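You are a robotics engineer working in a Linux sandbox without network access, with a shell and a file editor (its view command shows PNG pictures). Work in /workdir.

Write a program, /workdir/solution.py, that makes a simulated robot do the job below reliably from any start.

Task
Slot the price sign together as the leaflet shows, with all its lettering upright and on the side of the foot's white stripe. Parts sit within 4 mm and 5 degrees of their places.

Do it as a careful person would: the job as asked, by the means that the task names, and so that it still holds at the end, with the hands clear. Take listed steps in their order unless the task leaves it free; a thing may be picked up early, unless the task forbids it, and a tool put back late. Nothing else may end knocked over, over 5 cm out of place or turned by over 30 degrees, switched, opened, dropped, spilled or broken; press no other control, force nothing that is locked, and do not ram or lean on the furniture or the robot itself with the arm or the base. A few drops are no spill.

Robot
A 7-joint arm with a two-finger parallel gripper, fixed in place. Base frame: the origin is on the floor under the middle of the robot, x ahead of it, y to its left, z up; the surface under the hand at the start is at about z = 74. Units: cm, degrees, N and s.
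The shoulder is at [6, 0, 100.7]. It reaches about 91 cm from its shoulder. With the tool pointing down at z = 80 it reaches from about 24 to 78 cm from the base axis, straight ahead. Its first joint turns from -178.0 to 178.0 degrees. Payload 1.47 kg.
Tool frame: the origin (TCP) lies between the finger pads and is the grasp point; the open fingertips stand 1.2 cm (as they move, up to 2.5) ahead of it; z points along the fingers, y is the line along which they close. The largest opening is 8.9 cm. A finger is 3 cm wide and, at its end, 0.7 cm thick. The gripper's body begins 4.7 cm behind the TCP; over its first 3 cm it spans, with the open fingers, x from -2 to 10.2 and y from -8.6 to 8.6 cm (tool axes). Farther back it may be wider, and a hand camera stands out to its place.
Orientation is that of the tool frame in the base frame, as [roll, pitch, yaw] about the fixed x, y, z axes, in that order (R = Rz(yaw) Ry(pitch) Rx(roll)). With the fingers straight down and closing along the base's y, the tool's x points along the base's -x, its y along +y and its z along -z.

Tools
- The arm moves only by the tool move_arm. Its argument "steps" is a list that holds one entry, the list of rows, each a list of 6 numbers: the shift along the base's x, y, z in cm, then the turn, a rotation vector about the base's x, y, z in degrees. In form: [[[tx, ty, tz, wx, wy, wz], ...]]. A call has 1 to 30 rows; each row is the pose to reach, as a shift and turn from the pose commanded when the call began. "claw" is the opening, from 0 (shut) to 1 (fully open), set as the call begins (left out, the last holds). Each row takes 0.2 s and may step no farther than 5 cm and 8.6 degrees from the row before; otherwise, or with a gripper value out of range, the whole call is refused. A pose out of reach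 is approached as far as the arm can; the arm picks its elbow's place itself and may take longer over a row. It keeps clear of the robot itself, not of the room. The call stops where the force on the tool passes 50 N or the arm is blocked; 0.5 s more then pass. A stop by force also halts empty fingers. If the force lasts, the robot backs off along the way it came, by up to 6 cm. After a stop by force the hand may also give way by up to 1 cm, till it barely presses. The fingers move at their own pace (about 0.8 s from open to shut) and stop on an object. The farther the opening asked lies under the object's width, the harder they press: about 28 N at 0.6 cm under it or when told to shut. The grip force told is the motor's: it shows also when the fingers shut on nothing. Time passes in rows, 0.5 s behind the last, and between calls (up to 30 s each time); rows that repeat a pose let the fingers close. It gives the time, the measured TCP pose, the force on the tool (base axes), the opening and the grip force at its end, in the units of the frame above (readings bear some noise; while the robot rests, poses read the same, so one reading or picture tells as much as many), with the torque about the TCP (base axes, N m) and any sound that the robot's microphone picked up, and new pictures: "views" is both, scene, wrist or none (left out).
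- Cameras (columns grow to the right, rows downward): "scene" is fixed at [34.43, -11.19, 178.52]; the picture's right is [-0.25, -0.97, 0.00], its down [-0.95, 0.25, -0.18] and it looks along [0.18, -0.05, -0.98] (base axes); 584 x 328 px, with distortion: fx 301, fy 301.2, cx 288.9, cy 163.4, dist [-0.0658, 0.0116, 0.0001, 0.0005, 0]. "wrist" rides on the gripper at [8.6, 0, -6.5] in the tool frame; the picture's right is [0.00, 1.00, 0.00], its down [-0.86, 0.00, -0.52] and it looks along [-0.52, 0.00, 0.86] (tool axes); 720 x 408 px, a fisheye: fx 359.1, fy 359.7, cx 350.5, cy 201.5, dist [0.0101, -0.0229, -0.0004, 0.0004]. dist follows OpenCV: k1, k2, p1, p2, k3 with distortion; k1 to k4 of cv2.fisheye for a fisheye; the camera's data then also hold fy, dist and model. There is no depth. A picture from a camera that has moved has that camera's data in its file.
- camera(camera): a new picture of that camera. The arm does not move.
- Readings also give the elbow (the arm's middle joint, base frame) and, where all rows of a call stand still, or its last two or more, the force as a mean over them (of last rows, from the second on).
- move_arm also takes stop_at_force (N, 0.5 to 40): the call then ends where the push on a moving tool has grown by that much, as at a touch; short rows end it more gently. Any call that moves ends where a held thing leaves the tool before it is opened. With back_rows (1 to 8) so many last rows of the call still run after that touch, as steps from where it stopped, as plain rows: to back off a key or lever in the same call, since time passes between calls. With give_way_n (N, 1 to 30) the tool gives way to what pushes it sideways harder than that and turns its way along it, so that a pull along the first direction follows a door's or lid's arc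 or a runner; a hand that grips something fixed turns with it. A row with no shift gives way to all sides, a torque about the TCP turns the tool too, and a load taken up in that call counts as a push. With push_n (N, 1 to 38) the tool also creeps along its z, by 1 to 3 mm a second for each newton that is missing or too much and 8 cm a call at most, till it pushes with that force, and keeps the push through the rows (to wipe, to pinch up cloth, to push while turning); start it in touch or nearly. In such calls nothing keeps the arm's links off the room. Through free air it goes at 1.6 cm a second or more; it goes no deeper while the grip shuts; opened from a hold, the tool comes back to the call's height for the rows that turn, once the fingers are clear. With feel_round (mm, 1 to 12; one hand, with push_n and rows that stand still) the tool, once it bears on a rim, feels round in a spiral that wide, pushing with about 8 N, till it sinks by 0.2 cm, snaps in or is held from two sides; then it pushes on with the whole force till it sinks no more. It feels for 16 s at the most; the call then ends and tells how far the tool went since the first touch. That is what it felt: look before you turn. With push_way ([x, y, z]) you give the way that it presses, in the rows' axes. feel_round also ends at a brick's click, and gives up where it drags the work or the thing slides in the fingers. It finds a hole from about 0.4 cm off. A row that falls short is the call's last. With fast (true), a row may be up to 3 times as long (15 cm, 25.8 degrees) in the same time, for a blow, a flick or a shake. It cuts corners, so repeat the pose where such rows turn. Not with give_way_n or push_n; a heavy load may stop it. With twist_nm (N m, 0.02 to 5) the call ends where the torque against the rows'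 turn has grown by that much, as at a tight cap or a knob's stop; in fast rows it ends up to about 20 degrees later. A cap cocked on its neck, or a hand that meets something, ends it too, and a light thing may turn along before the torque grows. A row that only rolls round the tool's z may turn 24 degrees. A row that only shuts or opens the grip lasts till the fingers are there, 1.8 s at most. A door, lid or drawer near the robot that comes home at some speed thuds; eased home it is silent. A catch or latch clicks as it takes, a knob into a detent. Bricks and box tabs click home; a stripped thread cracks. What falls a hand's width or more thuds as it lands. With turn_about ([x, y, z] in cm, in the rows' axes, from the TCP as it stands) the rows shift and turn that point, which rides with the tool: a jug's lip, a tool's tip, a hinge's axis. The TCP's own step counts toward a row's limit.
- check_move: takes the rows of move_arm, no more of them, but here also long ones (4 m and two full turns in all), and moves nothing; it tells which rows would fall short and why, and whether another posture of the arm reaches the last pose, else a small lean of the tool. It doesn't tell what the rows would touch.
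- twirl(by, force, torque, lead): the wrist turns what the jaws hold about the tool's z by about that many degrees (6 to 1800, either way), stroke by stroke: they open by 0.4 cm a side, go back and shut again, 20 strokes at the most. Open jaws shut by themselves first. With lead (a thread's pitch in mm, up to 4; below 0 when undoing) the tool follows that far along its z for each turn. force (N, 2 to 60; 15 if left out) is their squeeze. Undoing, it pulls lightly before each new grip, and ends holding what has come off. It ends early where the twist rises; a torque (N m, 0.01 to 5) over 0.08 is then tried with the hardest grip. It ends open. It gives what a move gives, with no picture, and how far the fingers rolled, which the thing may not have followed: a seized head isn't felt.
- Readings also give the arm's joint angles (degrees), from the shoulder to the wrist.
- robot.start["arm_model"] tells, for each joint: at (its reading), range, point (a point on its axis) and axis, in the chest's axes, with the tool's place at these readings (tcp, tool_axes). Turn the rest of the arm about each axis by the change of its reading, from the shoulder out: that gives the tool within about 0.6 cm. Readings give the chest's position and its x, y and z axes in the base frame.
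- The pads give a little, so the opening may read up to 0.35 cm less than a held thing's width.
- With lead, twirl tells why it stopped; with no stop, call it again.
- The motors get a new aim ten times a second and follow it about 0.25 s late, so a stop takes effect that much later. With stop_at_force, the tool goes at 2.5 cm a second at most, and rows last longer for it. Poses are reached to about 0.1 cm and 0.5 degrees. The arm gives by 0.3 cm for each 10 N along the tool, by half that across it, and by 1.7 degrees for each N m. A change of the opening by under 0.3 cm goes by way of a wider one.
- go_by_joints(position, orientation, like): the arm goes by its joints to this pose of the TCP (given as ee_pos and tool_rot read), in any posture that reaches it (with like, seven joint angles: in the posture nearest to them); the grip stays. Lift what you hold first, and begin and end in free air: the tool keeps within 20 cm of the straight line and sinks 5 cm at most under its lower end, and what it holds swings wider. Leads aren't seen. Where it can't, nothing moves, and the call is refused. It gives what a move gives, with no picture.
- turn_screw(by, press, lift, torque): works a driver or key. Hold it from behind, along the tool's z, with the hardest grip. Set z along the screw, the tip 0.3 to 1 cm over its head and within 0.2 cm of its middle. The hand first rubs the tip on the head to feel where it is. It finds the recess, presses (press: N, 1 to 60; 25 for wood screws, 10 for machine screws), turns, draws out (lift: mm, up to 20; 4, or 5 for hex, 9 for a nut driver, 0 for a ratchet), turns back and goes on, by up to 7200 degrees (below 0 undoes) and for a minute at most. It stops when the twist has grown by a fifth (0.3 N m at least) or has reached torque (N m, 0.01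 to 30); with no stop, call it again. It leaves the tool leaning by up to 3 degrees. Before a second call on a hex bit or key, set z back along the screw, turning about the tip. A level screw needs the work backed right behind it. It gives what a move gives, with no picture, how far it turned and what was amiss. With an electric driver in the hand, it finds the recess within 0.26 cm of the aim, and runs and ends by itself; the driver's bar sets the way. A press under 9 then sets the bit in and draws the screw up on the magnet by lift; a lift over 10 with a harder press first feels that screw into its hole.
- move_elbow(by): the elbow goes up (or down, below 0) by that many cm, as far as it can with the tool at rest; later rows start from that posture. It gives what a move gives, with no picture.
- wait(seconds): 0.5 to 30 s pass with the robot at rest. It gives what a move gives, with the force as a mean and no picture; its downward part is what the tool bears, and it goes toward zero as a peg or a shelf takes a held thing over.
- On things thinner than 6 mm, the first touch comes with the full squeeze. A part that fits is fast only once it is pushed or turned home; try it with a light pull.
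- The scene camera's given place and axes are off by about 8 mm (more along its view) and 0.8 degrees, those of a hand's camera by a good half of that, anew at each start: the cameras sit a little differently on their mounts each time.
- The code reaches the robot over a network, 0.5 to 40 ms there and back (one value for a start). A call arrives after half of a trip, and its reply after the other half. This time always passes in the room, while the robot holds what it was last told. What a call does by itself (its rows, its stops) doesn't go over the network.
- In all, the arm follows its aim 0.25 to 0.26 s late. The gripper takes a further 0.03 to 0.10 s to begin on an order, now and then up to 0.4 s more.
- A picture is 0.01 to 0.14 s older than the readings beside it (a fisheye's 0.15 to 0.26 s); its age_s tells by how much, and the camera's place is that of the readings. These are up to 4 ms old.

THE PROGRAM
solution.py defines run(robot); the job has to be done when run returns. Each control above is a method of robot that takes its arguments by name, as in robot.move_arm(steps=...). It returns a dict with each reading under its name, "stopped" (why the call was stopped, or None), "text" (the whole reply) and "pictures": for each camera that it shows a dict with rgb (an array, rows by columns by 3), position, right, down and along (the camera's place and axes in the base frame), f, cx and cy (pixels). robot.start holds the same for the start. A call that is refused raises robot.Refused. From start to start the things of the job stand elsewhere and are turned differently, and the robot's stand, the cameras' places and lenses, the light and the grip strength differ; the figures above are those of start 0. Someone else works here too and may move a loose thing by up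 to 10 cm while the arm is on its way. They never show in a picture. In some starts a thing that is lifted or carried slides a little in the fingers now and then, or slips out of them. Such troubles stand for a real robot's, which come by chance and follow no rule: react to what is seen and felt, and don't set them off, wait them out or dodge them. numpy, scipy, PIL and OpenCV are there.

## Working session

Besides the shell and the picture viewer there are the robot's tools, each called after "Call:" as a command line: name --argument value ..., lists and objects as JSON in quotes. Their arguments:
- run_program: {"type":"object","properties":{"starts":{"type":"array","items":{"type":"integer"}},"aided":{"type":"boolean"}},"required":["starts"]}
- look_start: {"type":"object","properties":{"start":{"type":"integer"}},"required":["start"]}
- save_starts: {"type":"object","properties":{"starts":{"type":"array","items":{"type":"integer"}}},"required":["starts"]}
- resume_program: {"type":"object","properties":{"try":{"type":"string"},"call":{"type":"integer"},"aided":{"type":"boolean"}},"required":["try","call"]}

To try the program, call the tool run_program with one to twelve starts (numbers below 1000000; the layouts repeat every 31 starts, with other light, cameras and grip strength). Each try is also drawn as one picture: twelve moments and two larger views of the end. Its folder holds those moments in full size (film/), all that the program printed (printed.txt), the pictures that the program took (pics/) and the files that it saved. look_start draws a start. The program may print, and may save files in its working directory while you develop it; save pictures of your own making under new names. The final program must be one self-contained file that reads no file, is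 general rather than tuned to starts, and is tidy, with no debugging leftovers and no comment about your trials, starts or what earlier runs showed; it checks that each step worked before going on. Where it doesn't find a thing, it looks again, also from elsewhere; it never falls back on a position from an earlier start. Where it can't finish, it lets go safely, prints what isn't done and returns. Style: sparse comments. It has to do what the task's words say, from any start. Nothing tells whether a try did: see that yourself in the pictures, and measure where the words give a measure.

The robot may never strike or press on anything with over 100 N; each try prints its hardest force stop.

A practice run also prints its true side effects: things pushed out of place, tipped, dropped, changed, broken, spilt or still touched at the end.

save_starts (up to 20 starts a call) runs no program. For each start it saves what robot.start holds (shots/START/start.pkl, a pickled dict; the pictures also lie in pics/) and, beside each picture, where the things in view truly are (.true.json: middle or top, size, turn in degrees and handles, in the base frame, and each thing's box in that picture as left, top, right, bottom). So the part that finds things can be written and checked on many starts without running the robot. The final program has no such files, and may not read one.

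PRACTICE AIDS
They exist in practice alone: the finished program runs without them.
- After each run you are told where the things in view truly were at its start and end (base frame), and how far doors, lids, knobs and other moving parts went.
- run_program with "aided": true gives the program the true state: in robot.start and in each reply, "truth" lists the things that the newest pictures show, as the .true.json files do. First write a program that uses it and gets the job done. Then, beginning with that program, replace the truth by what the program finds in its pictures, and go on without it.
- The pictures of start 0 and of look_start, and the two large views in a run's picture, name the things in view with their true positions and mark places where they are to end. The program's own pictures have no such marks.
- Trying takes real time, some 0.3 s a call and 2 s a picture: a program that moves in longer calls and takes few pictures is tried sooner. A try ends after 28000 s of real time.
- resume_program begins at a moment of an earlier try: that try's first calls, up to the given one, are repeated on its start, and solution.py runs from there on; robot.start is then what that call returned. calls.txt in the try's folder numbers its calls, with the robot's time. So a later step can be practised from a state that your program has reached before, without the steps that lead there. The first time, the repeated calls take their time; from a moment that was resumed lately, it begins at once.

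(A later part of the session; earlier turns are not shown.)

```bash
cd /workdir; cat build.sh; wc -l src/*.py dev/rec.py; cat src/a_geom.py src/b_view.py
```

```text
cd /workdir; cat src/[a-y]*.py dev/rec.py > solution.py; python3 -m py_compile solution.py; rm -rf __pycache__
  125 src/a_geom.py
  224 src/b_view.py
  134 src/c_search.py
  237 src/d_arm.py
  195 src/e_scene.py
  180 src/f_plan.py
  485 src/g_job.py
   49 dev/rec.py
 1629 total
"""Slot the price sign together: uprights, then blue, red and yellow slats, then the header.

Parts are found with the wrist camera by fitting their edges. Poses are 4x4 matrices in cm.
A part's x runs along the sign, its z is up and its lettering (or stripe) faces its -y.
"""
import contextlib
import itertools
from collections import namedtuple

import cv2
import numpy as np
from numpy.linalg import inv, norm
from scipy.spatial.transform import Rotation


class Trouble(Exception):
    """A step did not work out."""


def shift(x=0.0, y=0.0, z=0.0):
    pose = np.eye(4)
    pose[:3, 3] = x, y, z
    return pose


def spin(vector):
    pose = np.eye(4)
    pose[:3, :3] = Rotation.from_rotvec(vector, degrees=True).as_matrix()
    return pose


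def turn(axis, degrees):
    return spin(np.eye(3)["xyz".index(axis)] * degrees)


def apply(pose, points):
    return points @ pose[:3, :3].T + pose[:3, 3]


def placed(pose, position):
    pose = pose.copy()
    pose[:3, 3] = position
    return pose


def turn_between(a, b):
    return Rotation.from_matrix(b[:3, :3] @ a[:3, :3].T).as_rotvec(degrees=True)


def apart(a, b):
    return norm(a[:3, 3] - b[:3, 3]), norm(turn_between(a, b))


def heading_of(vector):
    return np.degrees(np.arctan2(vector[1], vector[0]))


def grid(*axes):
    return np.stack(np.meshgrid(*axes, indexing="ij"), -1).reshape(-1, len(axes))


def first(count, things):
    return list(itertools.islice(things, count))


def box_corners(half):
    return grid(*[(-h, h) for h in half])


ALONE, DOWN, ABOUT = np.eye(4), turn("y", 180), turn("z", 180)
LOOKALIKES = (ALONE, ABOUT, DOWN, ABOUT @ DOWN)


class Shape:
    """A box, perhaps with a chamfered tenon at each end, and sample points along its edges."""

    def __init__(self, colour, half, step, tenon=None):
        self.colour, self.half = colour, np.array(half)
        self.boxes = [self.half]
        self.edges = self.box_edges(self.half, step)
        if tenon:
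            stem, tip = np.array(tenon) - [0, 0, 0.3], np.array(tenon) - [0.17, 0.17, 0]
            self.boxes += [stem, tip]
            body, stem, tip = self.edges, self.box_edges(stem, step), self.box_edges(tip, step / 1.5)
            self.edges = np.vstack([body[(body[:, 1, 1] == 0) | (abs(body[:, 0, 1]) > 0.65)],
                                    stem[(stem[:, 1, 2] == 1) & (abs(stem[:, 0, 2]) > half[2] + 0.1)],
                                    tip[tip[:, 1, 2] == 0]])
        self.corners = np.vstack([box_corners(box) for box in self.boxes])
        self.lengthwise = ALONE if half[2] > half[0] else turn("y", 90)

    @staticmethod
    def box_edges(half, step):
        """Rows of point, direction and the normals of the two faces that meet there."""
        samples = []
        for axis, a, b in itertools.product(range(3), (-1, 1), (-1, 1)):
            along, one, two = np.roll(np.eye(3), -axis, 0)
            for s in np.linspace(0.15 - half[axis], half[axis] - 0.15, max(4, int(2 * half[axis] / step))):
                samples.append([along * s + (one * a + two * b) * half, along, one * a, two * b])
        return np.array(samples)


FOOT = Shape("wood", (14.5, 4.5, 1.4), 0.5)
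UPRIGHT = Shape("wood", (1.2, 1.1, 7.0), 0.25, tenon=(0.6, 0.8, 8.9))
HEADER = Shape("wood", (14.0, 1.5, 2.25), 0.4)
SLAT_HALVES = {"name": (7.05, 0.4, 2.3), "price": (3.05, 0.4, 2.3)}
RESTS = {"name": Shape("wood", (6.45, 7.2, 0.8), 0.3), "price": Shape("wood", (2.45, 7.2, 0.8), 0.3)}
SLOT_PITCH, SLOT_FLOOR = 5.5, 0.6
MORTISES = (4.0, 11.5, -11.5)
BAYS = {"name": -3.75, "price": 7.75}
ROWS = ("blue", "red", "yellow")
TENON = 1.9
TABLE, CLUTTER = 74.0, 21.5
EYE = shift(8.6, 0.0, -6.5) @ turn("y", -31)


def finger_reach(opening):
    return 1.2 + 1.3 * np.sqrt(max(0.0, 1 - (opening / 8.9) ** 2))


def finger_boxes(tool, opening):
    tip, boxes = finger_reach(opening), []
    for side in (-1, 1):
        boxes.append((tool @ shift(0, side * (opening / 2 + 0.6), tip / 2 - 1.4), (1.65, 0.6, tip / 2 + 1.6)))
        boxes.append((tool @ shift(0, side * (opening / 2 + 1.7), -3.9), (1.9, 1.6, 3.1)))
    return boxes + [(tool @ shift(0, 0, -7.2), (2.4, 8.0, 2.8))]


class Camera:
    """What is learnt about the wrist camera and the table: mount error, colour cast, height."""

    def __init__(self):
        self.offset, self.mount = None, np.eye(4)
        self.table = TABLE
        self.cast = None
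        self.back = np.full(len(AREA_Y), 78.0)


class View:
    def __init__(self, camera, picture, tool, opening):
        self.camera, self.tool, self.opening = camera, tool, opening
        self.rgb = picture["rgb"].astype(np.float32)
        if camera.offset is None:
            camera.offset = apply(inv(tool), picture["position"])
        self.nominal = shift(*apply(tool, camera.offset))
        axes = np.array([picture["right"], picture["down"], picture["along"]]).T
        self.nominal[:3, :3] = Rotation.from_matrix(axes).as_matrix()
        self.focal = np.array([picture["f"], picture["fy"]])
        self.middle = np.array([picture["cx"], picture["cy"]])
        self.distortion = np.r_[picture["dist"][3::-1], 1.0]
        self.maps = {}

    @property
    def pose(self):
        return self.nominal @ self.camera.mount

    def project(self, points):
        local = apply(inv(self.pose), points)
        radius = np.hypot(local[..., 0], local[..., 1]) + 1e-9
        angle = np.arctan2(radius, local[..., 2])
        bent = angle * np.polyval(self.distortion, np.minimum(angle, 1.3) ** 2)
        return local[..., :2] * (bent / radius)[..., None] * self.focal + self.middle

    def slope(self, points, normals):
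        """Pixels that an edge moves along its normal for each cm that its point moves."""
        moved = self.project(points[:, None] + np.eye(3) * 0.01) - self.project(points)[:, None]
        return (moved * normals[:, None]).sum(2) / 0.01

    def sees(self, points, boxes=()):
        pixels = self.project(points)
        size = np.array(self.rgb.shape[1::-1])
        seen = ((pixels > 3) & (pixels < size - 4)).all(1)
        seen &= norm((pixels - self.middle) / self.focal, axis=1) < 0.97
        for pose, half in finger_boxes(self.tool, self.opening) + list(boxes):
            back = inv(pose)
            start = apply(back, points)
            ray = apply(back, self.pose[:3, 3]) - start + 1e-9
            one, two = (-np.array(half) - start) / ray, (np.array(half) - start) / ray
            enter = np.maximum(np.minimum(one, two).max(1), 0)
            leave = np.minimum(np.maximum(one, two).min(1), 1)
            seen &= (leave - enter) * norm(ray, axis=1) < 0.05
        return seen

    def tones(self):
        """Log red/green, log blue/green and log green."""
        if "tones" not in self.maps:
            red, green, blue = cv2.split(np.log(cv2.GaussianBlur(self.rgb, (0, 0), 0.8) + 5))
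            self.maps["tones"] = cv2.merge([red - green, blue - green, green])
        return self.maps["tones"]

    def likeness(self, colour):
        if colour not in self.maps:
            red, blue, _ = cv2.split(self.tones() - self.camera.cast)
            margin = {
                "wood": np.minimum.reduce([(red - 0.6 * blue - 0.15) * 5, (red - 0.13) * 6, (0.85 - red) * 3,
                                           (blue + 0.6) * 3]),
                "red": (red + 0.7 * np.minimum(blue, 0) - 0.62) * 2.5,
                "yellow": (-blue - np.maximum(red, 0.22) - 0.02) * 4,
                "blue": (blue - 0.6 * np.maximum(red, 0) - 0.21) * 3,
                "table": np.minimum(0.13 - red, 0.2 - abs(blue)) * 8,
            }[colour]
            self.maps[colour] = np.clip(0.5 + margin, 0, 1).astype(np.float32)
        return self.maps[colour]

    def sample(self, image, pixels):
        flat = pixels.reshape(-1, 2).astype(np.float32)
        padded = np.resize(flat, (len(flat) // 256 + 1, 256, 2))
        values = cv2.remap(image, padded, None, cv2.INTER_LINEAR, borderMode=cv2.BORDER_REPLICATE)
        return values.reshape(-1, *image.shape[2:])[:len(flat)].reshape(pixels.shape[:-1] + image.shape[2:])

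    def colour_at(self, colour, points):
        return self.sample(self.likeness(colour), self.project(points))

    def find_edges(self, shape, pose, radius, boxes, outline):
        """Where the shape's edge samples lie in the picture: by its colour's outline, or by any contrast."""
        edges = shape.edges @ pose[:3, :3].T
        points = edges[:, 0] + pose[:3, 3]
        sight = self.pose[:3, 3] - points
        facing = (edges[:, 2:] * sight[:, None]).sum(2) / norm(sight, axis=1)[:, None]
        keep = (facing.max(1) > 0.06) & ((facing.min(1) < 0) | (not outline))
        keep[keep] = self.sees(points[keep], list(boxes) + [(pose, box - 0.03) for box in shape.boxes])
        edges, points = edges[keep], points[keep]
        pixels = self.project(points)
        along = self.project(points + edges[:, 1] * 0.05) - pixels
        along /= norm(along, axis=1)[:, None] + 1e-9
        normals = along[:, ::-1] * [1, -1]
        outward = self.project(points + (edges[:, 2] + edges[:, 3]) * 0.05) - pixels
        normals *= np.where((normals * outward).sum(1) < 0, -1, 1)[:, None]

        steps = np.arange(-radius - 1.5, radius + 1.51, 0.5)
        line = pixels[:, None] + normals[:, None] * steps[:, None]
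        image = self.likeness(shape.colour) if outline else self.rgb
        profile = sum(self.sample(image, line + along[:, None] * k) for k in (-1.5, 0, 1.5)) / 3
        if outline:
            strength = (profile[:, :-4] - profile[:, 4:]) / 0.15
        else:
            strength = norm(profile[:, :-4] - profile[:, 4:], axis=2) / (4 + 0.04 * profile.mean((1, 2)))[:, None]
        steps, rows = steps[2:-2], np.arange(len(points))
        peak = (strength[:, 1:-1] >= strength[:, :-2]) & (strength[:, 1:-1] > strength[:, 2:])
        merit = peak * np.sqrt(np.maximum(strength[:, 1:-1], 0)) * np.exp(-0.5 * (steps[1:-1] / radius) ** 2)
        best = merit.argmax(1) + 1
        left, top, right = (strength[rows, best + k] for k in (-1, 0, 1))
        offset = steps[best] + np.clip(0.25 * (left - right) / (left - 2 * top + right - 1e-6), -0.5, 0.5)
        weight = np.clip(top / 3, 0, 1) * (top > 1) * peak[rows, best - 1]
        on_table = points[:, 2] < self.camera.table + 0.3
        return dict(view=self, points=shape.edges[keep, 0], pixels=pixels + normals * offset[:, None],
                    normals=normals, weight=weight, trust=np.where(on_table, 0.25, 1.0))


def misses(found, pose):
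    view, points = found["view"], apply(pose, found["points"])
    miss = ((found["pixels"] - view.project(points)) * found["normals"]).sum(1)
    return miss, view.slope(points, found["normals"]), points


def motion_rows(slope, points, frame):
    """Change of each miss for a shift (cm) and turn (degrees) about and along the frame's axes."""
    arm = np.cross(points - frame[:3, 3], slope)
    return np.hstack([slope @ frame[:3, :3], np.radians(arm @ frame[:3, :3])])


def nudge(change):
    return shift(*change[:3]) @ spin(change[3:])


class Fit:
    """The pose at which rigidly joined shapes best match the edges in some views.

    pieces are (shape, pose in the whole); freedom is the spread allowed for each shift and turn
    in the axes of `axes`; reach is how far (cm) an edge may lie from where it is expected.
    """

    def __init__(self, pieces, pose, views, freedom, reach, boxes=(), axes=None):
        self.pieces, self.views = pieces, views
        frame = placed(np.eye(4) if axes is None else axes, pose[:3, 3])
        freedom = np.array(freedom, float)
        prior = np.diag(1 / np.maximum(freedom, 1e-5) ** 2)
        change, self.pose = np.zeros(6), pose
        for stage in (reach, reach * 0.6, reach * 0.3, 0, 0):
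            self.found = []
            for view, (shape, place) in itertools.product(views, pieces):
                others = [(self.pose @ p, box - 0.03) for s, p in pieces if p is not place for box in s.boxes]
                scale = view.focal[0] / norm((self.pose @ place)[:3, 3] - view.pose[:3, 3])
                radius = np.clip(round(stage * scale), 3, 40) if stage else max(2, round(0.18 * scale))
                found = view.find_edges(shape, self.pose @ place, radius, others + list(boxes), stage > 0)
                found.update(points=apply(place, found["points"]), spread=radius / 3, leeway=max(1, 0.13 * scale))
                self.found.append(found)
            for _ in range(3):
                matrix, vector = prior.copy(), -prior @ change
                for found in self.found:
                    miss, slope, points = misses(found, self.pose)
                    rows = motion_rows(slope, points, placed(frame, self.pose[:3, 3]))
                    weight = found["weight"] * found["trust"] / (1 + (miss / found["spread"]) ** 2)
                    matrix += rows.T @ (rows * weight[:, None])
                    vector += rows.T @ (miss * weight)
                change += np.linalg.solve(matrix, vector)
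                self.pose = frame @ nudge(change) @ inv(frame) @ pose
        self.change, self.strayed = change, norm(change[:3]) > 3 * reach + 0.3
        self.judge(boxes)

    def judge(self, boxes):
        """match: the least share, over the part's axes, of expected edges that were met. tint: colour agreement."""
        met, expected, tints = np.zeros(3), np.zeros(3), []
        for found in self.found:
            miss, slope, _ = misses(found, self.pose)
            share = (slope @ self.pose[:3, :3]) ** 2
            share *= (found["trust"] / (share.sum(1) + 1e-9))[:, None]
            expected += share.sum(0)
            met += share[(abs(miss) < found["leeway"]) & (found["weight"] > 0)].sum(0)
        self.seen = expected.sum()
        self.match = min([met.sum() / (self.seen + 1e-9)] + list((met + 1) / (expected + 1)))
        for view, (shape, place) in itertools.product(self.views, self.pieces[:1]):
            pose = self.pose @ place
            inside = apply(pose, shape.half * grid(*[np.linspace(-0.85, 0.85, 7 if h > 2 else 2) * min(1, h / 2)
                                                     for h in shape.half]))
            tints.extend(view.colour_at(shape.colour, inside[view.sees(inside, boxes)]))
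        self.tint = float(np.mean(tints)) if tints else 0.0

    @property
    def good(self):
        least_tint = 0.25 if self.pieces[0][0].colour == "wood" and self.match > 0.75 else 0.55
        return self.seen > 25 and self.match > 0.5 and self.tint > least_tint and not self.strayed

    @property
    def merit(self):
        return self.match * min(self.tint, 0.8) * min(self.seen, 300) ** 0.5


def calibrate(camera, sightings):
    """Adjust the camera's mount, the table's height and the poses of parts lying on it, all together."""
    count = 7 + 3 * len(sightings)
    prior = np.diag(1 / np.r_[0.6, 0.6, 1.0, 0.6, 0.6, 0.6, 1.0, np.full(count - 7, 50.0)] ** 2)
    for _ in range(4):
        so_far = np.r_[camera.mount[:3, 3], turn_between(np.eye(4), camera.mount), camera.table - TABLE]
        matrix, vector = prior.copy(), -prior @ np.r_[so_far, np.zeros(count - 7)]
        for i, (part, edges) in enumerate(sightings):
            for found in edges:
                miss, slope, points = misses(found, part.pose)
                rows = np.zeros((len(miss), count))
                rows[:, :6] = -motion_rows(slope, points, found["view"].pose)
                own = motion_rows(slope, points, shift(*part.pose[:3, 3]))
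                rows[:, 6], rows[:, 7 + 3 * i:10 + 3 * i] = own[:, 2], own[:, [0, 1, 5]]
                weight = found["weight"] * found["trust"] / (1 + (miss / max(0.5, np.median(abs(miss)))) ** 2)
                matrix += rows.T @ (rows * weight[:, None])
                vector += rows.T @ (miss * weight)
        change = np.linalg.solve(matrix, vector)
        camera.mount = camera.mount @ nudge(change[:6])
        camera.table += change[6]
        for (part, _), (x, y, yaw) in zip(sightings, change[7:].reshape(-1, 3)):
            part.pose = placed(turn("z", yaw) @ part.pose, part.pose[:3, 3] + [x, y, change[6]])
```

```bash
cd /workdir; cat src/c_search.py src/d_arm.py dev/rec.py
```

```text
CELL = 0.4
AREA_X, AREA_Y = np.arange(22, 90, CELL), np.arange(-76, 40, CELL)
ON_TABLE, ANY_WAY = (3, 3, 0, 0, 0, 6), (2, 2, 2, 8, 8, 8)
Face = namedtuple("Face", "contrast sharpness patch")


def footprint_map(views, colour, heights, boxes=()):
    """For each table cell, how well an upright column there shows the colour in all views."""
    cells = grid(AREA_X, AREA_Y)
    total, weight = np.full(len(cells), 3e-6), np.full(len(cells), 1e-5)
    for view in views:
        columns = [np.c_[cells, np.full(len(cells), z)] for z in heights]
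        trust = view.sees(columns[-1], boxes) / ((columns[-1] - view.pose[:3, 3]) ** 2).sum(1)
        total += trust * np.min([view.colour_at(colour, column) for column in columns], 0)
        weight += trust
    return (total / weight).reshape(len(AREA_X), -1).astype(np.float32)


def blank_out(chart, boxes, margin, value):
    for pose, half in boxes:
        corners = apply(pose, box_corners(np.array(half) + margin))
        cells = np.round((corners[:, 1::-1] - [AREA_Y[0], AREA_X[0]]) / CELL).astype(np.int32)
        cv2.fillConvexPoly(chart, cv2.convexHull(cells), value)


def rectangles(chart, half, count):
    """The best places (x, y, yaw) for a rectangle on the chart, with nothing like it just around."""
    size = int((norm(half) + 2) / CELL)
    offsets = grid(*[np.arange(-size, size + 1) * CELL] * 2)
    best, yaws = np.full(chart.shape, -1.0), np.zeros(chart.shape)
    for yaw in np.arange(0, 180, 3 if max(half) > 10 else 5):
        outside = (abs(offsets @ turn("z", yaw)[:2, :2]) - half).max(1).reshape(2 * size + 1, -1)
        inner, ring = np.clip(0.5 - outside / CELL, 0, 1), (outside > 0.6) & (outside < 1.6)
        score = cv2.filter2D(chart, -1, (inner / inner.sum() - ring / ring.sum()).astype(np.float32))
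        yaws[score > best] = yaw
        best = np.maximum(best, score)
    for _ in range(count):
        i, j = np.unravel_index(best.argmax(), best.shape)
        if best[i, j] < 0.2:
            return
        yield AREA_X[i], AREA_Y[j], yaws[i, j]
        cv2.circle(best, (int(j), int(i)), int(max(2.5, max(half) / 2) / CELL), -1.0, -1)


def search(views, shape, attitude, floor, taken, count=4):
    """Fits of the shape resting in this attitude at height floor, away from the boxes already taken."""
    extent = abs(attitude[:3, :3]) @ shape.half
    top = floor + 2 * extent[2]
    chart = footprint_map(views, shape.colour, (max(floor + 0.2, top - 2.9), top - 0.2))
    blank_out(chart, [(pose, half) for pose, half in taken if pose[2, 3] + half[2] > floor + 1.2], 0.3, 0.1)
    for x, y, yaw in rectangles(chart, extent[:2], count):
        for along in (0, TENON, -TENON) if shape is UPRIGHT else (0,):
            pose = shift(x, y, floor + extent[2]) @ turn("z", yaw) @ attitude @ shift(z=along)
            fit = Fit([(shape, ALONE)], pose, views, ON_TABLE, 1.2, taken)
            yield fit
            if fit.match > 0.65:
                break


class Traces:
    """What some views show of a colour over the free table that the known parts don't account for."""

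    def __init__(self, views, colour, parts, free):
        self.views, self.images, self.table = views, [], views[0].camera.table
        borders = cv2.findContours(np.uint8(free), cv2.RETR_LIST, cv2.CHAIN_APPROX_NONE)[0]
        borders = [np.c_[AREA_X[cells[:, 0, 1]], AREA_Y[cells[:, 0, 0]], np.full(len(cells), self.table)]
                   for cells in borders if len(cells) > 60]
        for view in views:
            image = view.likeness(colour) - 0.5
            mask = cv2.fillPoly(np.zeros(image.shape, np.uint8), [np.int32(view.project(b)) for b in borders], 1)
            image = np.minimum(image, mask)
            known = [(apply(part.pose, part.shape.edges[:, 0]), part.shape.colour == colour) for part in parts]
            known += [(apply(pose, box_corners(half)), False) for pose, half in finger_boxes(view.tool, view.opening)[:4]]
            for points, alike in known:
                mask = np.zeros(image.shape, np.uint8)
                cv2.fillConvexPoly(mask, cv2.convexHull(view.project(points).astype(np.int32)), 1)
                mask = cv2.dilate(mask, np.ones((5, 5), np.uint8)) > 0
                image[mask] = 0 if alike else np.maximum(image[mask], 0)
            image[[0, -1]] = image[:, [0, -1]] = 0
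            self.images.append(image)

    def at(self, points):
        votes = np.array([view.sample(image, view.project(points)) for view, image in zip(self.views, self.images)])
        return np.where(points[..., 2] < self.table, -1, votes.mean(0) + np.minimum(votes.min(0), 0))

    def places(self, part):
        """Where to look for the part: where it was, unless it has clearly gone, and where most of its colour shows."""
        if part.last_pose is not None and self.at(apply(part.last_pose, part.shape.edges[:, 0] * 0.9)).mean() > -0.05:
            yield part.last_pose[:3, 3]
        heights = self.table + np.array([0.5, 1.5, 3, 5, 9, 14, 19])
        support = self.at(grid(AREA_X, AREA_Y, heights)).reshape(len(AREA_X), len(AREA_Y), -1)
        chart = cv2.GaussianBlur(np.float32(support.max(2) > 0.17), (0, 0), 2 / CELL)
        for _ in range(3):
            i, j = np.unravel_index(chart.argmax(), chart.shape)
            if chart[i, j] < 0.08:
                return
            yield np.array([AREA_X[i], AREA_Y[j], heights[support[i, j].argmax()]])
            cv2.circle(chart, (int(j), int(i)), int(10 / CELL), 0.0, -1)

    def guess(self, shape, point, random):
        """A pose near the point that puts the shape's rim on the colour in all views."""
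        rim = shape.edges[random.choice(len(shape.edges), 70), 0]
        rim -= 0.15 * np.sign(rim)
        places = point + random.uniform(-1, 1, (40000, 3)) * [9, 9, 5]
        places = places[np.argsort(-self.at(places))[:1500]]
        turns = Rotation.from_quat(random.normal(size=(len(places), 4)))
        for spread in np.geomspace(1, 0.04, 14):
            scores = self.at(places[:, None] + rim @ turns.as_matrix().transpose(0, 2, 1)).mean(1)
            best = np.tile(np.argsort(-scores)[:50], 20)
            noise = random.normal(size=(len(best), 6)) * spread * (np.arange(len(best)) >= 50)[:, None]
            places = places[best] + 2 * noise[:, :3]
            turns = Rotation.from_rotvec(noise[:, 3:] * 2.5 / shape.half.max()) * turns[best]
        return shift(*places[0]) @ spin(turns[0].as_rotvec(degrees=True))


def see_face(view, shape, pose, boxes):
    """The middle of the face on the part's -y as this view shows it; None if it doesn't show it well."""
    width = min(7.0, shape.half[0] - 1.1)
    across, heights = np.linspace(-width, width, int(20 * width) + 1), np.linspace(-1.1, 1.1, 23)
    points = apply(pose, grid(across, [-shape.half[1] - 0.01], heights))
    middle = points.mean(0)
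    along, up = view.project(middle + pose[:3, [0, 2]].T) - view.project(middle)
    sharpness = abs(along[0] * up[1] - along[1] * up[0]) / max(norm(along), norm(up))
    if sharpness < 4.5 or view.sees(points, list(boxes) + [(pose, shape.half)]).mean() < 0.98:
        return None
    tone = view.sample(view.tones(), view.project(points))[:, 2].reshape(len(across), -1)
    patch = tone - np.median(tone, 0)
    return Face(np.percentile(abs(patch[:, 2:]), 96), sharpness, patch)


def resemblance(patch, other):
    return cv2.matchTemplate(np.ascontiguousarray(patch), other[5:-5, 3:-3], cv2.TM_CCOEFF_NORMED).max()


def hand_points(opening):
    """Points on the hand in the tool frame, each standing for a ball: (points, radii)."""
    side, tip = opening / 2, finger_reach(opening)
    groups = [
        (grid((-1.15, 0, 1.15), (-side - 0.35, side + 0.35), np.linspace(0, tip - 0.35, 3)), 0.35),
        (grid((-0.7, 0.7), (-side - 1.0, side + 1.0), (-1.2, -2.4)), 0.9),
        (grid((-1, 1), (-side - 2.6, side + 2.6), (-4.2, -6.0)), 1.4),
        (grid((-1.7, 0, 1.7), (-3.2, 0, 3.2), (-8.6, -11, -13.5)), 2.1),
        (grid((5, 7, 9), (-1, 1), (-7.6, -9.8)), 2.0),
        (grid([0], [0], np.arange(-17, -28, -2.5)), 5.0),
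    ]
    return np.vstack([p for p, _ in groups]), np.concatenate([np.full(len(p), r) for p, r in groups])


def gap_to(points, radii, boxes):
    gap = 99.0
    for pose, half in boxes:
        beyond = abs(apply(inv(pose), points)) - half
        gap = min(gap, (norm(np.maximum(beyond, 0), axis=1) + np.minimum(beyond.max(1), 0) - radii).min())
    return gap


class Arm:
    def __init__(self, robot, camera):
        self.robot, self.camera = robot, camera
        model = robot.start["arm_model"]
        self.zero, self.range = np.array(model["at"]), np.array(model["range"])
        self.pivots, self.axes = np.array(model["point"]), np.array(model["axis"])
        self.axes /= norm(self.axes, axis=1)[:, None]
        self.chest, self.home = shift(*robot.start["chest position"]), shift(*model["tcp"])
        self.chest[:3, :3], self.home[:3, :3] = np.array(robot.start["chest axes"]).T, np.array(model["tool_axes"]).T
        self.shoulder = apply(self.chest, self.pivots[1])
        self.span = norm(self.pivots[3] - self.pivots[1]) + norm(self.pivots[5] - self.pivots[3])
        self.wrist = apply(inv(self.home), self.pivots[5])
        self.load = np.zeros((0, 3))
        self.ceiling = TABLE + CLUTTER
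        self.read(robot.start)
        self.aim = self.tool

    def read(self, reply):
        self.tool = shift(*reply["ee_pos"])
        self.tool[:3, :3] = Rotation.from_euler("xyz", reply["tool_rot"], degrees=True).as_matrix()
        self.joints, self.opening = np.array(reply["joint angles"]), reply["gripper_width"]
        self.force = np.array(reply.get("mean force", reply["force"]))
        self.stopped = reply["stopped"]
        if self.stopped:
            self.aim = self.tool
        return reply

    def forward(self, joints):
        rotation, origin, pivots, axes = self.chest[:3, :3], self.chest[:3, 3], [], []
        turns = Rotation.from_rotvec(self.axes * (joints - self.zero)[:, None], degrees=True).as_matrix()
        for step, pivot, axis in zip(turns, self.pivots, self.axes):
            pivots.append(rotation @ pivot + origin)
            axes.append(rotation @ axis)
            origin, rotation = origin + rotation @ (pivot - step @ pivot), rotation @ step
        pose = shift(*origin)
        pose[:3, :3] = rotation
        return pose @ self.home, np.array(pivots), np.array(axes)

    def solve(self, tool, joints):
        for _ in range(40):
            pose, pivots, axes = self.forward(joints)
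            error = np.r_[tool[:3, 3] - pose[:3, 3], np.radians(turn_between(pose, tool)) * 30]
            if norm(error) < 0.03:
                return joints
            jacobian = np.vstack([np.cross(axes, pose[:3, 3] - pivots).T, axes.T * 30])
            step = np.degrees(jacobian.T @ np.linalg.solve(jacobian @ jacobian.T + np.eye(6), error))
            joints = np.clip(joints + step * min(1, 25 / abs(step).max()), self.range[:, 0] + 8, self.range[:, 1] - 8)
        return None

    def follow(self, joints, poses):
        """The joint angles after going through these poses; None if the arm can't."""
        for pose in poses:
            joints = None if joints is None else self.solve(pose, joints)
        return joints

    def slack(self, tool):
        """How much farther (cm) the arm could stretch at this pose."""
        local = apply(inv(tool), self.shoulder)
        return self.span - np.hypot(norm(local[:2]) - norm(self.wrist[:2]), local[2] - self.wrist[2])

    def strain(self, joints):
        middle, half = self.range.mean(1), np.ptp(self.range, axis=1) / 2
        return (2 * (((joints - middle) / half) ** 6).sum() + (joints[2] / 130) ** 2 + (joints[4] / 250) ** 2
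                + 0.4 * np.exp(-(joints[5] / 18) ** 2) + max(0, -15 - joints[1]) / 8
                + max(0, joints[3] - 155) / 6 + max(0, 24 - joints[3]))

    def link_points(self, joints):
        pivots = self.forward(joints)[1]
        return np.linspace(pivots[3], pivots[5], 7), np.full(7, 6.5)

    def posture(self, tool, boxes=()):
        """The easiest joint angles in which the arm can come down to this pose, and their cost."""
        if self.slack(tool) < 0.2:
            return None, np.inf
        bearing, options = heading_of(tool[:3, 3] - self.shoulder), []
        for swivel, roll in itertools.product((-45, 0, 45), (-110, 0, 110)):
            joints = self.solve(tool, np.array([bearing - swivel, 15, swivel, 100, 0, 65, roll]))
            if joints is not None:
                points, radii = self.link_points(joints)
                gap = min(gap_to(points, radii, boxes), (points[:, 2] - radii).min() - self.camera.table)
                options.append((joints, self.strain(joints) + abs(joints - self.joints).max() / 900 + max(0, 3 - gap)))
        ladder = self.ladder(tool)
        for joints, cost in sorted(options, key=lambda option: option[1]):
            if self.follow(joints, ladder) is not None:
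                return joints, cost
        return None, np.inf

    def outline(self, tool):
        points, radii = hand_points(self.opening)
        return apply(tool, np.vstack([points, self.load])), np.r_[radii, np.zeros(len(self.load))]

    def headroom(self, tool):
        points, radii = self.outline(tool)
        return (points[:, 2] - radii).min() - self.ceiling

    def depth_at_back(self, points, radii):
        """How far these balls reach into the back of the table, where the leaflet and the glasses stand."""
        limit = np.interp(points[:, 1], AREA_Y, self.camera.back) + 0.3 * (points[:, 2] - self.camera.table)
        return (points[:, 0] + radii - limit).max()

    def within_reach(self, tool, slack):
        inward = np.r_[(self.shoulder - tool[:3, 3])[:2], 0]
        for _ in range(120):
            if self.slack(tool) >= slack:
                break
            tool = shift(*inward / norm(inward) * 0.25) @ tool
        return tool

    def ladder(self, tool):
        """Poses from this one up to the travelling height, drawn in only as far as the reach needs."""
        rise, slack = max(0.0, 0.5 - self.headroom(tool)), min(self.slack(tool), 3.0)
        heights = np.linspace(0, rise, int(rise / 4) + 2)[1:]
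        return [self.within_reach(shift(z=h) @ tool, min(3.0, slack + 0.15 * h)) for h in heights]

    def send(self, rows, opening=None, look=False, **options):
        if opening is not None:
            options["claw"] = float(np.clip(opening / 8.88, 0, 1))
        if look:
            options["views"] = "wrist"
        reply = self.read(self.robot.move_arm(steps=[[[float(v) for v in row] for row in rows]], **options))
        return View(self.camera, reply["pictures"]["wrist"], self.tool, self.opening) if look else None

    def move(self, *path, guard=None, rest=0, opening=None, look=False, pace=4.5):
        """Go straight through these poses. With a guard (N) a touch ends the move, else it is trouble."""
        poses, last = [], self.aim
        for pose in path:
            step, angle = pose[:3, 3] - last[:3, 3], turn_between(last, pose)
            count = max(1, int(np.ceil(max(norm(step) / pace, norm(angle) / 8))))
            poses += [placed(spin(angle * k / count) @ last, last[:3, 3] + step * k / count) for k in range(1, count + 1)]
            last = pose
        poses += [last] * (2 if look else rest)
        view, options = None, {"stop_at_force": guard} if guard else {}
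        for first in range(0, len(poses), 30):
            rows = [np.r_[p[:3, 3] - self.aim[:3, 3], turn_between(self.aim, p)] for p in poses[first:first + 30]]
            self.aim = poses[first:first + 30][-1]
            view = self.send(rows, opening, look and first + 30 >= len(poses), **options)
            if self.stopped:
                if guard and "force" in self.stopped:
                    break
                raise Trouble("the arm was stopped: " + self.stopped)
        return view

    def feel(self, pose, guard, pace=4.5):
        """Go to this pose; True if something is in the way. A stop counts once it recurs in the same place."""
        for attempt in range(5):
            before = self.tool
            self.move(pose, guard=guard, pace=pace)
            if not self.stopped or (attempt and apart(before, self.tool)[0] < 0.15):
                break
        return bool(self.stopped)

    def slide(self, offset, **options):
        return self.move(shift(*offset) @ self.aim, **options)

    def settle(self, target):
        """Go to this pose, and trim the aim if the arm ends clearly beside it."""
        self.move(target, rest=1)
        for _ in range(3):
            error, angle = target[:3, 3] - self.tool[:3, 3], turn_between(self.tool, target)
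            if norm(error) < 0.25 and norm(angle) < 0.8:
                return
            if norm(error) > 1.5 or norm(angle) > 5:
                raise Trouble("the arm falls short of a pose")
            self.move(placed(spin(angle) @ self.aim, self.aim[:3, 3] + error), rest=1)

    def grip(self, opening, look=False):
        return self.send([np.zeros(6)] * 2, opening, look)

    def rise(self, opening=None):
        if self.headroom(self.aim) < 0:
            self.move(*self.ladder(self.aim), opening=opening)

    def swing(self, goal, splits=4):
        """Change the posture at travelling height, by way of raised postures where the way would sag."""
        tools = [self.forward(joints)[0] for joints in np.linspace(self.joints, goal, 13)]
        line = np.linspace(tools[0][:3, 3], tools[-1][:3, 3], 13)
        heights = [tool[2, 3] for tool in tools]
        clear = (min(map(self.headroom, tools[1:])) > -1.3 and min(heights) > min(heights[0], heights[-1]) - 3
                 and norm([tool[:3, 3] for tool in tools] - line, axis=1).max() < 14
                 and max(self.depth_at_back(*self.outline(tool)) for tool in tools[1:-1]) < 2)
        if clear or not splits:
            angles = Rotation.from_matrix(tools[-1][:3, :3]).as_euler("xyz", degrees=True)
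            try:
                self.aim, before = tools[-1], self.aim
                self.read(self.robot.go_by_joints(position=tools[-1][:3, 3].tolist(), orientation=angles.tolist(),
                                                  like=goal.tolist()))
                if self.stopped:
                    raise Trouble("the arm was stopped: " + self.stopped)
                return
            except self.robot.Refused:
                self.aim = before
                if not splits:
                    return self.move(tools[-1])
        via = tools[6]
        via = shift(z=max(0.0, line[6, 2] - via[2, 3], 1.5 - self.headroom(via))) @ via
        via = self.within_reach(shift(x=-max(0.0, self.depth_at_back(*self.outline(via)))) @ via, 4)
        middle = self.solve(via, (self.joints + goal) / 2)
        if middle is None:
            raise Trouble("the arm found no way")
        self.swing(middle, splits - 1)
        self.swing(goal, splits - 1)

    def travel(self, tool, joints=None, opening=None, look=False):
        """Up, over and down to this pose."""
        self.rise(opening)
        ladder = self.ladder(tool)
        top = self.follow(joints, [tool] + ladder)
        if top is None:
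            top = self.follow(self.posture(tool)[0], ladder)
        if top is None:
            raise Trouble("a pose is out of reach")
        self.swing(top)
        return self.move(*ladder[-2::-1], tool, opening=opening, look=look)


class _Rec:
    def __init__(s, robot):
        import time
        s.r = robot; s.start = robot.start; s.Refused = robot.Refused; s.log = [('start', {}, robot.start)]; s.t0 = time.time()
    def __getattr__(s, name):
        def call(**kw):
            try:
                r = getattr(s.r, name)(**kw)
            except s.Refused as e:
                s.log.append((name, kw, str(e))); note('   #', name, 'REFUSED', e); raise
            s.log.append((name, kw, r))
            if 'ee_pos' in r:
                snd = [l for l in r['text'].split('\n') if l.startswith(('sound', 'heard', 'micro'))]
                note('   #%d %.1f' % (len(s.log) - 1, r['clock']), name[:4], r['ee_pos'], r['tool_rot'], [int(v) for v in r['joint angles']], 'F', r.get('mean force', r['force']), 'w', r['gripper_width'], 'PIC' if r.get('pictures') else '', (r['stopped'] or '')[:120], snd or '')
            return r
        return call
    def save(s):
        import pickle, time
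        for _, _, r in s.log:
            if isinstance(r, dict):
                for p in (r.get('pictures') or {}).values():
                    if isinstance(p['rgb'], np.ndarray): p['rgb'] = cv2.imencode('.png', p['rgb'])[1].tobytes()
        pickle.dump(s.log, open('log.pkl', 'wb'))
        open('trace.txt', 'w').write('\n'.join(_notes) + '\n')
        print('calls', len(s.log), 'real', round(time.time() - s.t0), 'cpu', round(time.process_time()))


_notes = []
_run = run
_print = print


def note(*a):
    _notes.append(' '.join(str(x) for x in a))


def print(*a):
    note('>>', *a); _print(*a)


def run(robot):
    np.set_printoptions(precision=2, suppress=True, linewidth=200)
    rec = _Rec(robot)
    try:
        _run(rec)
    finally:
        rec.save()
```

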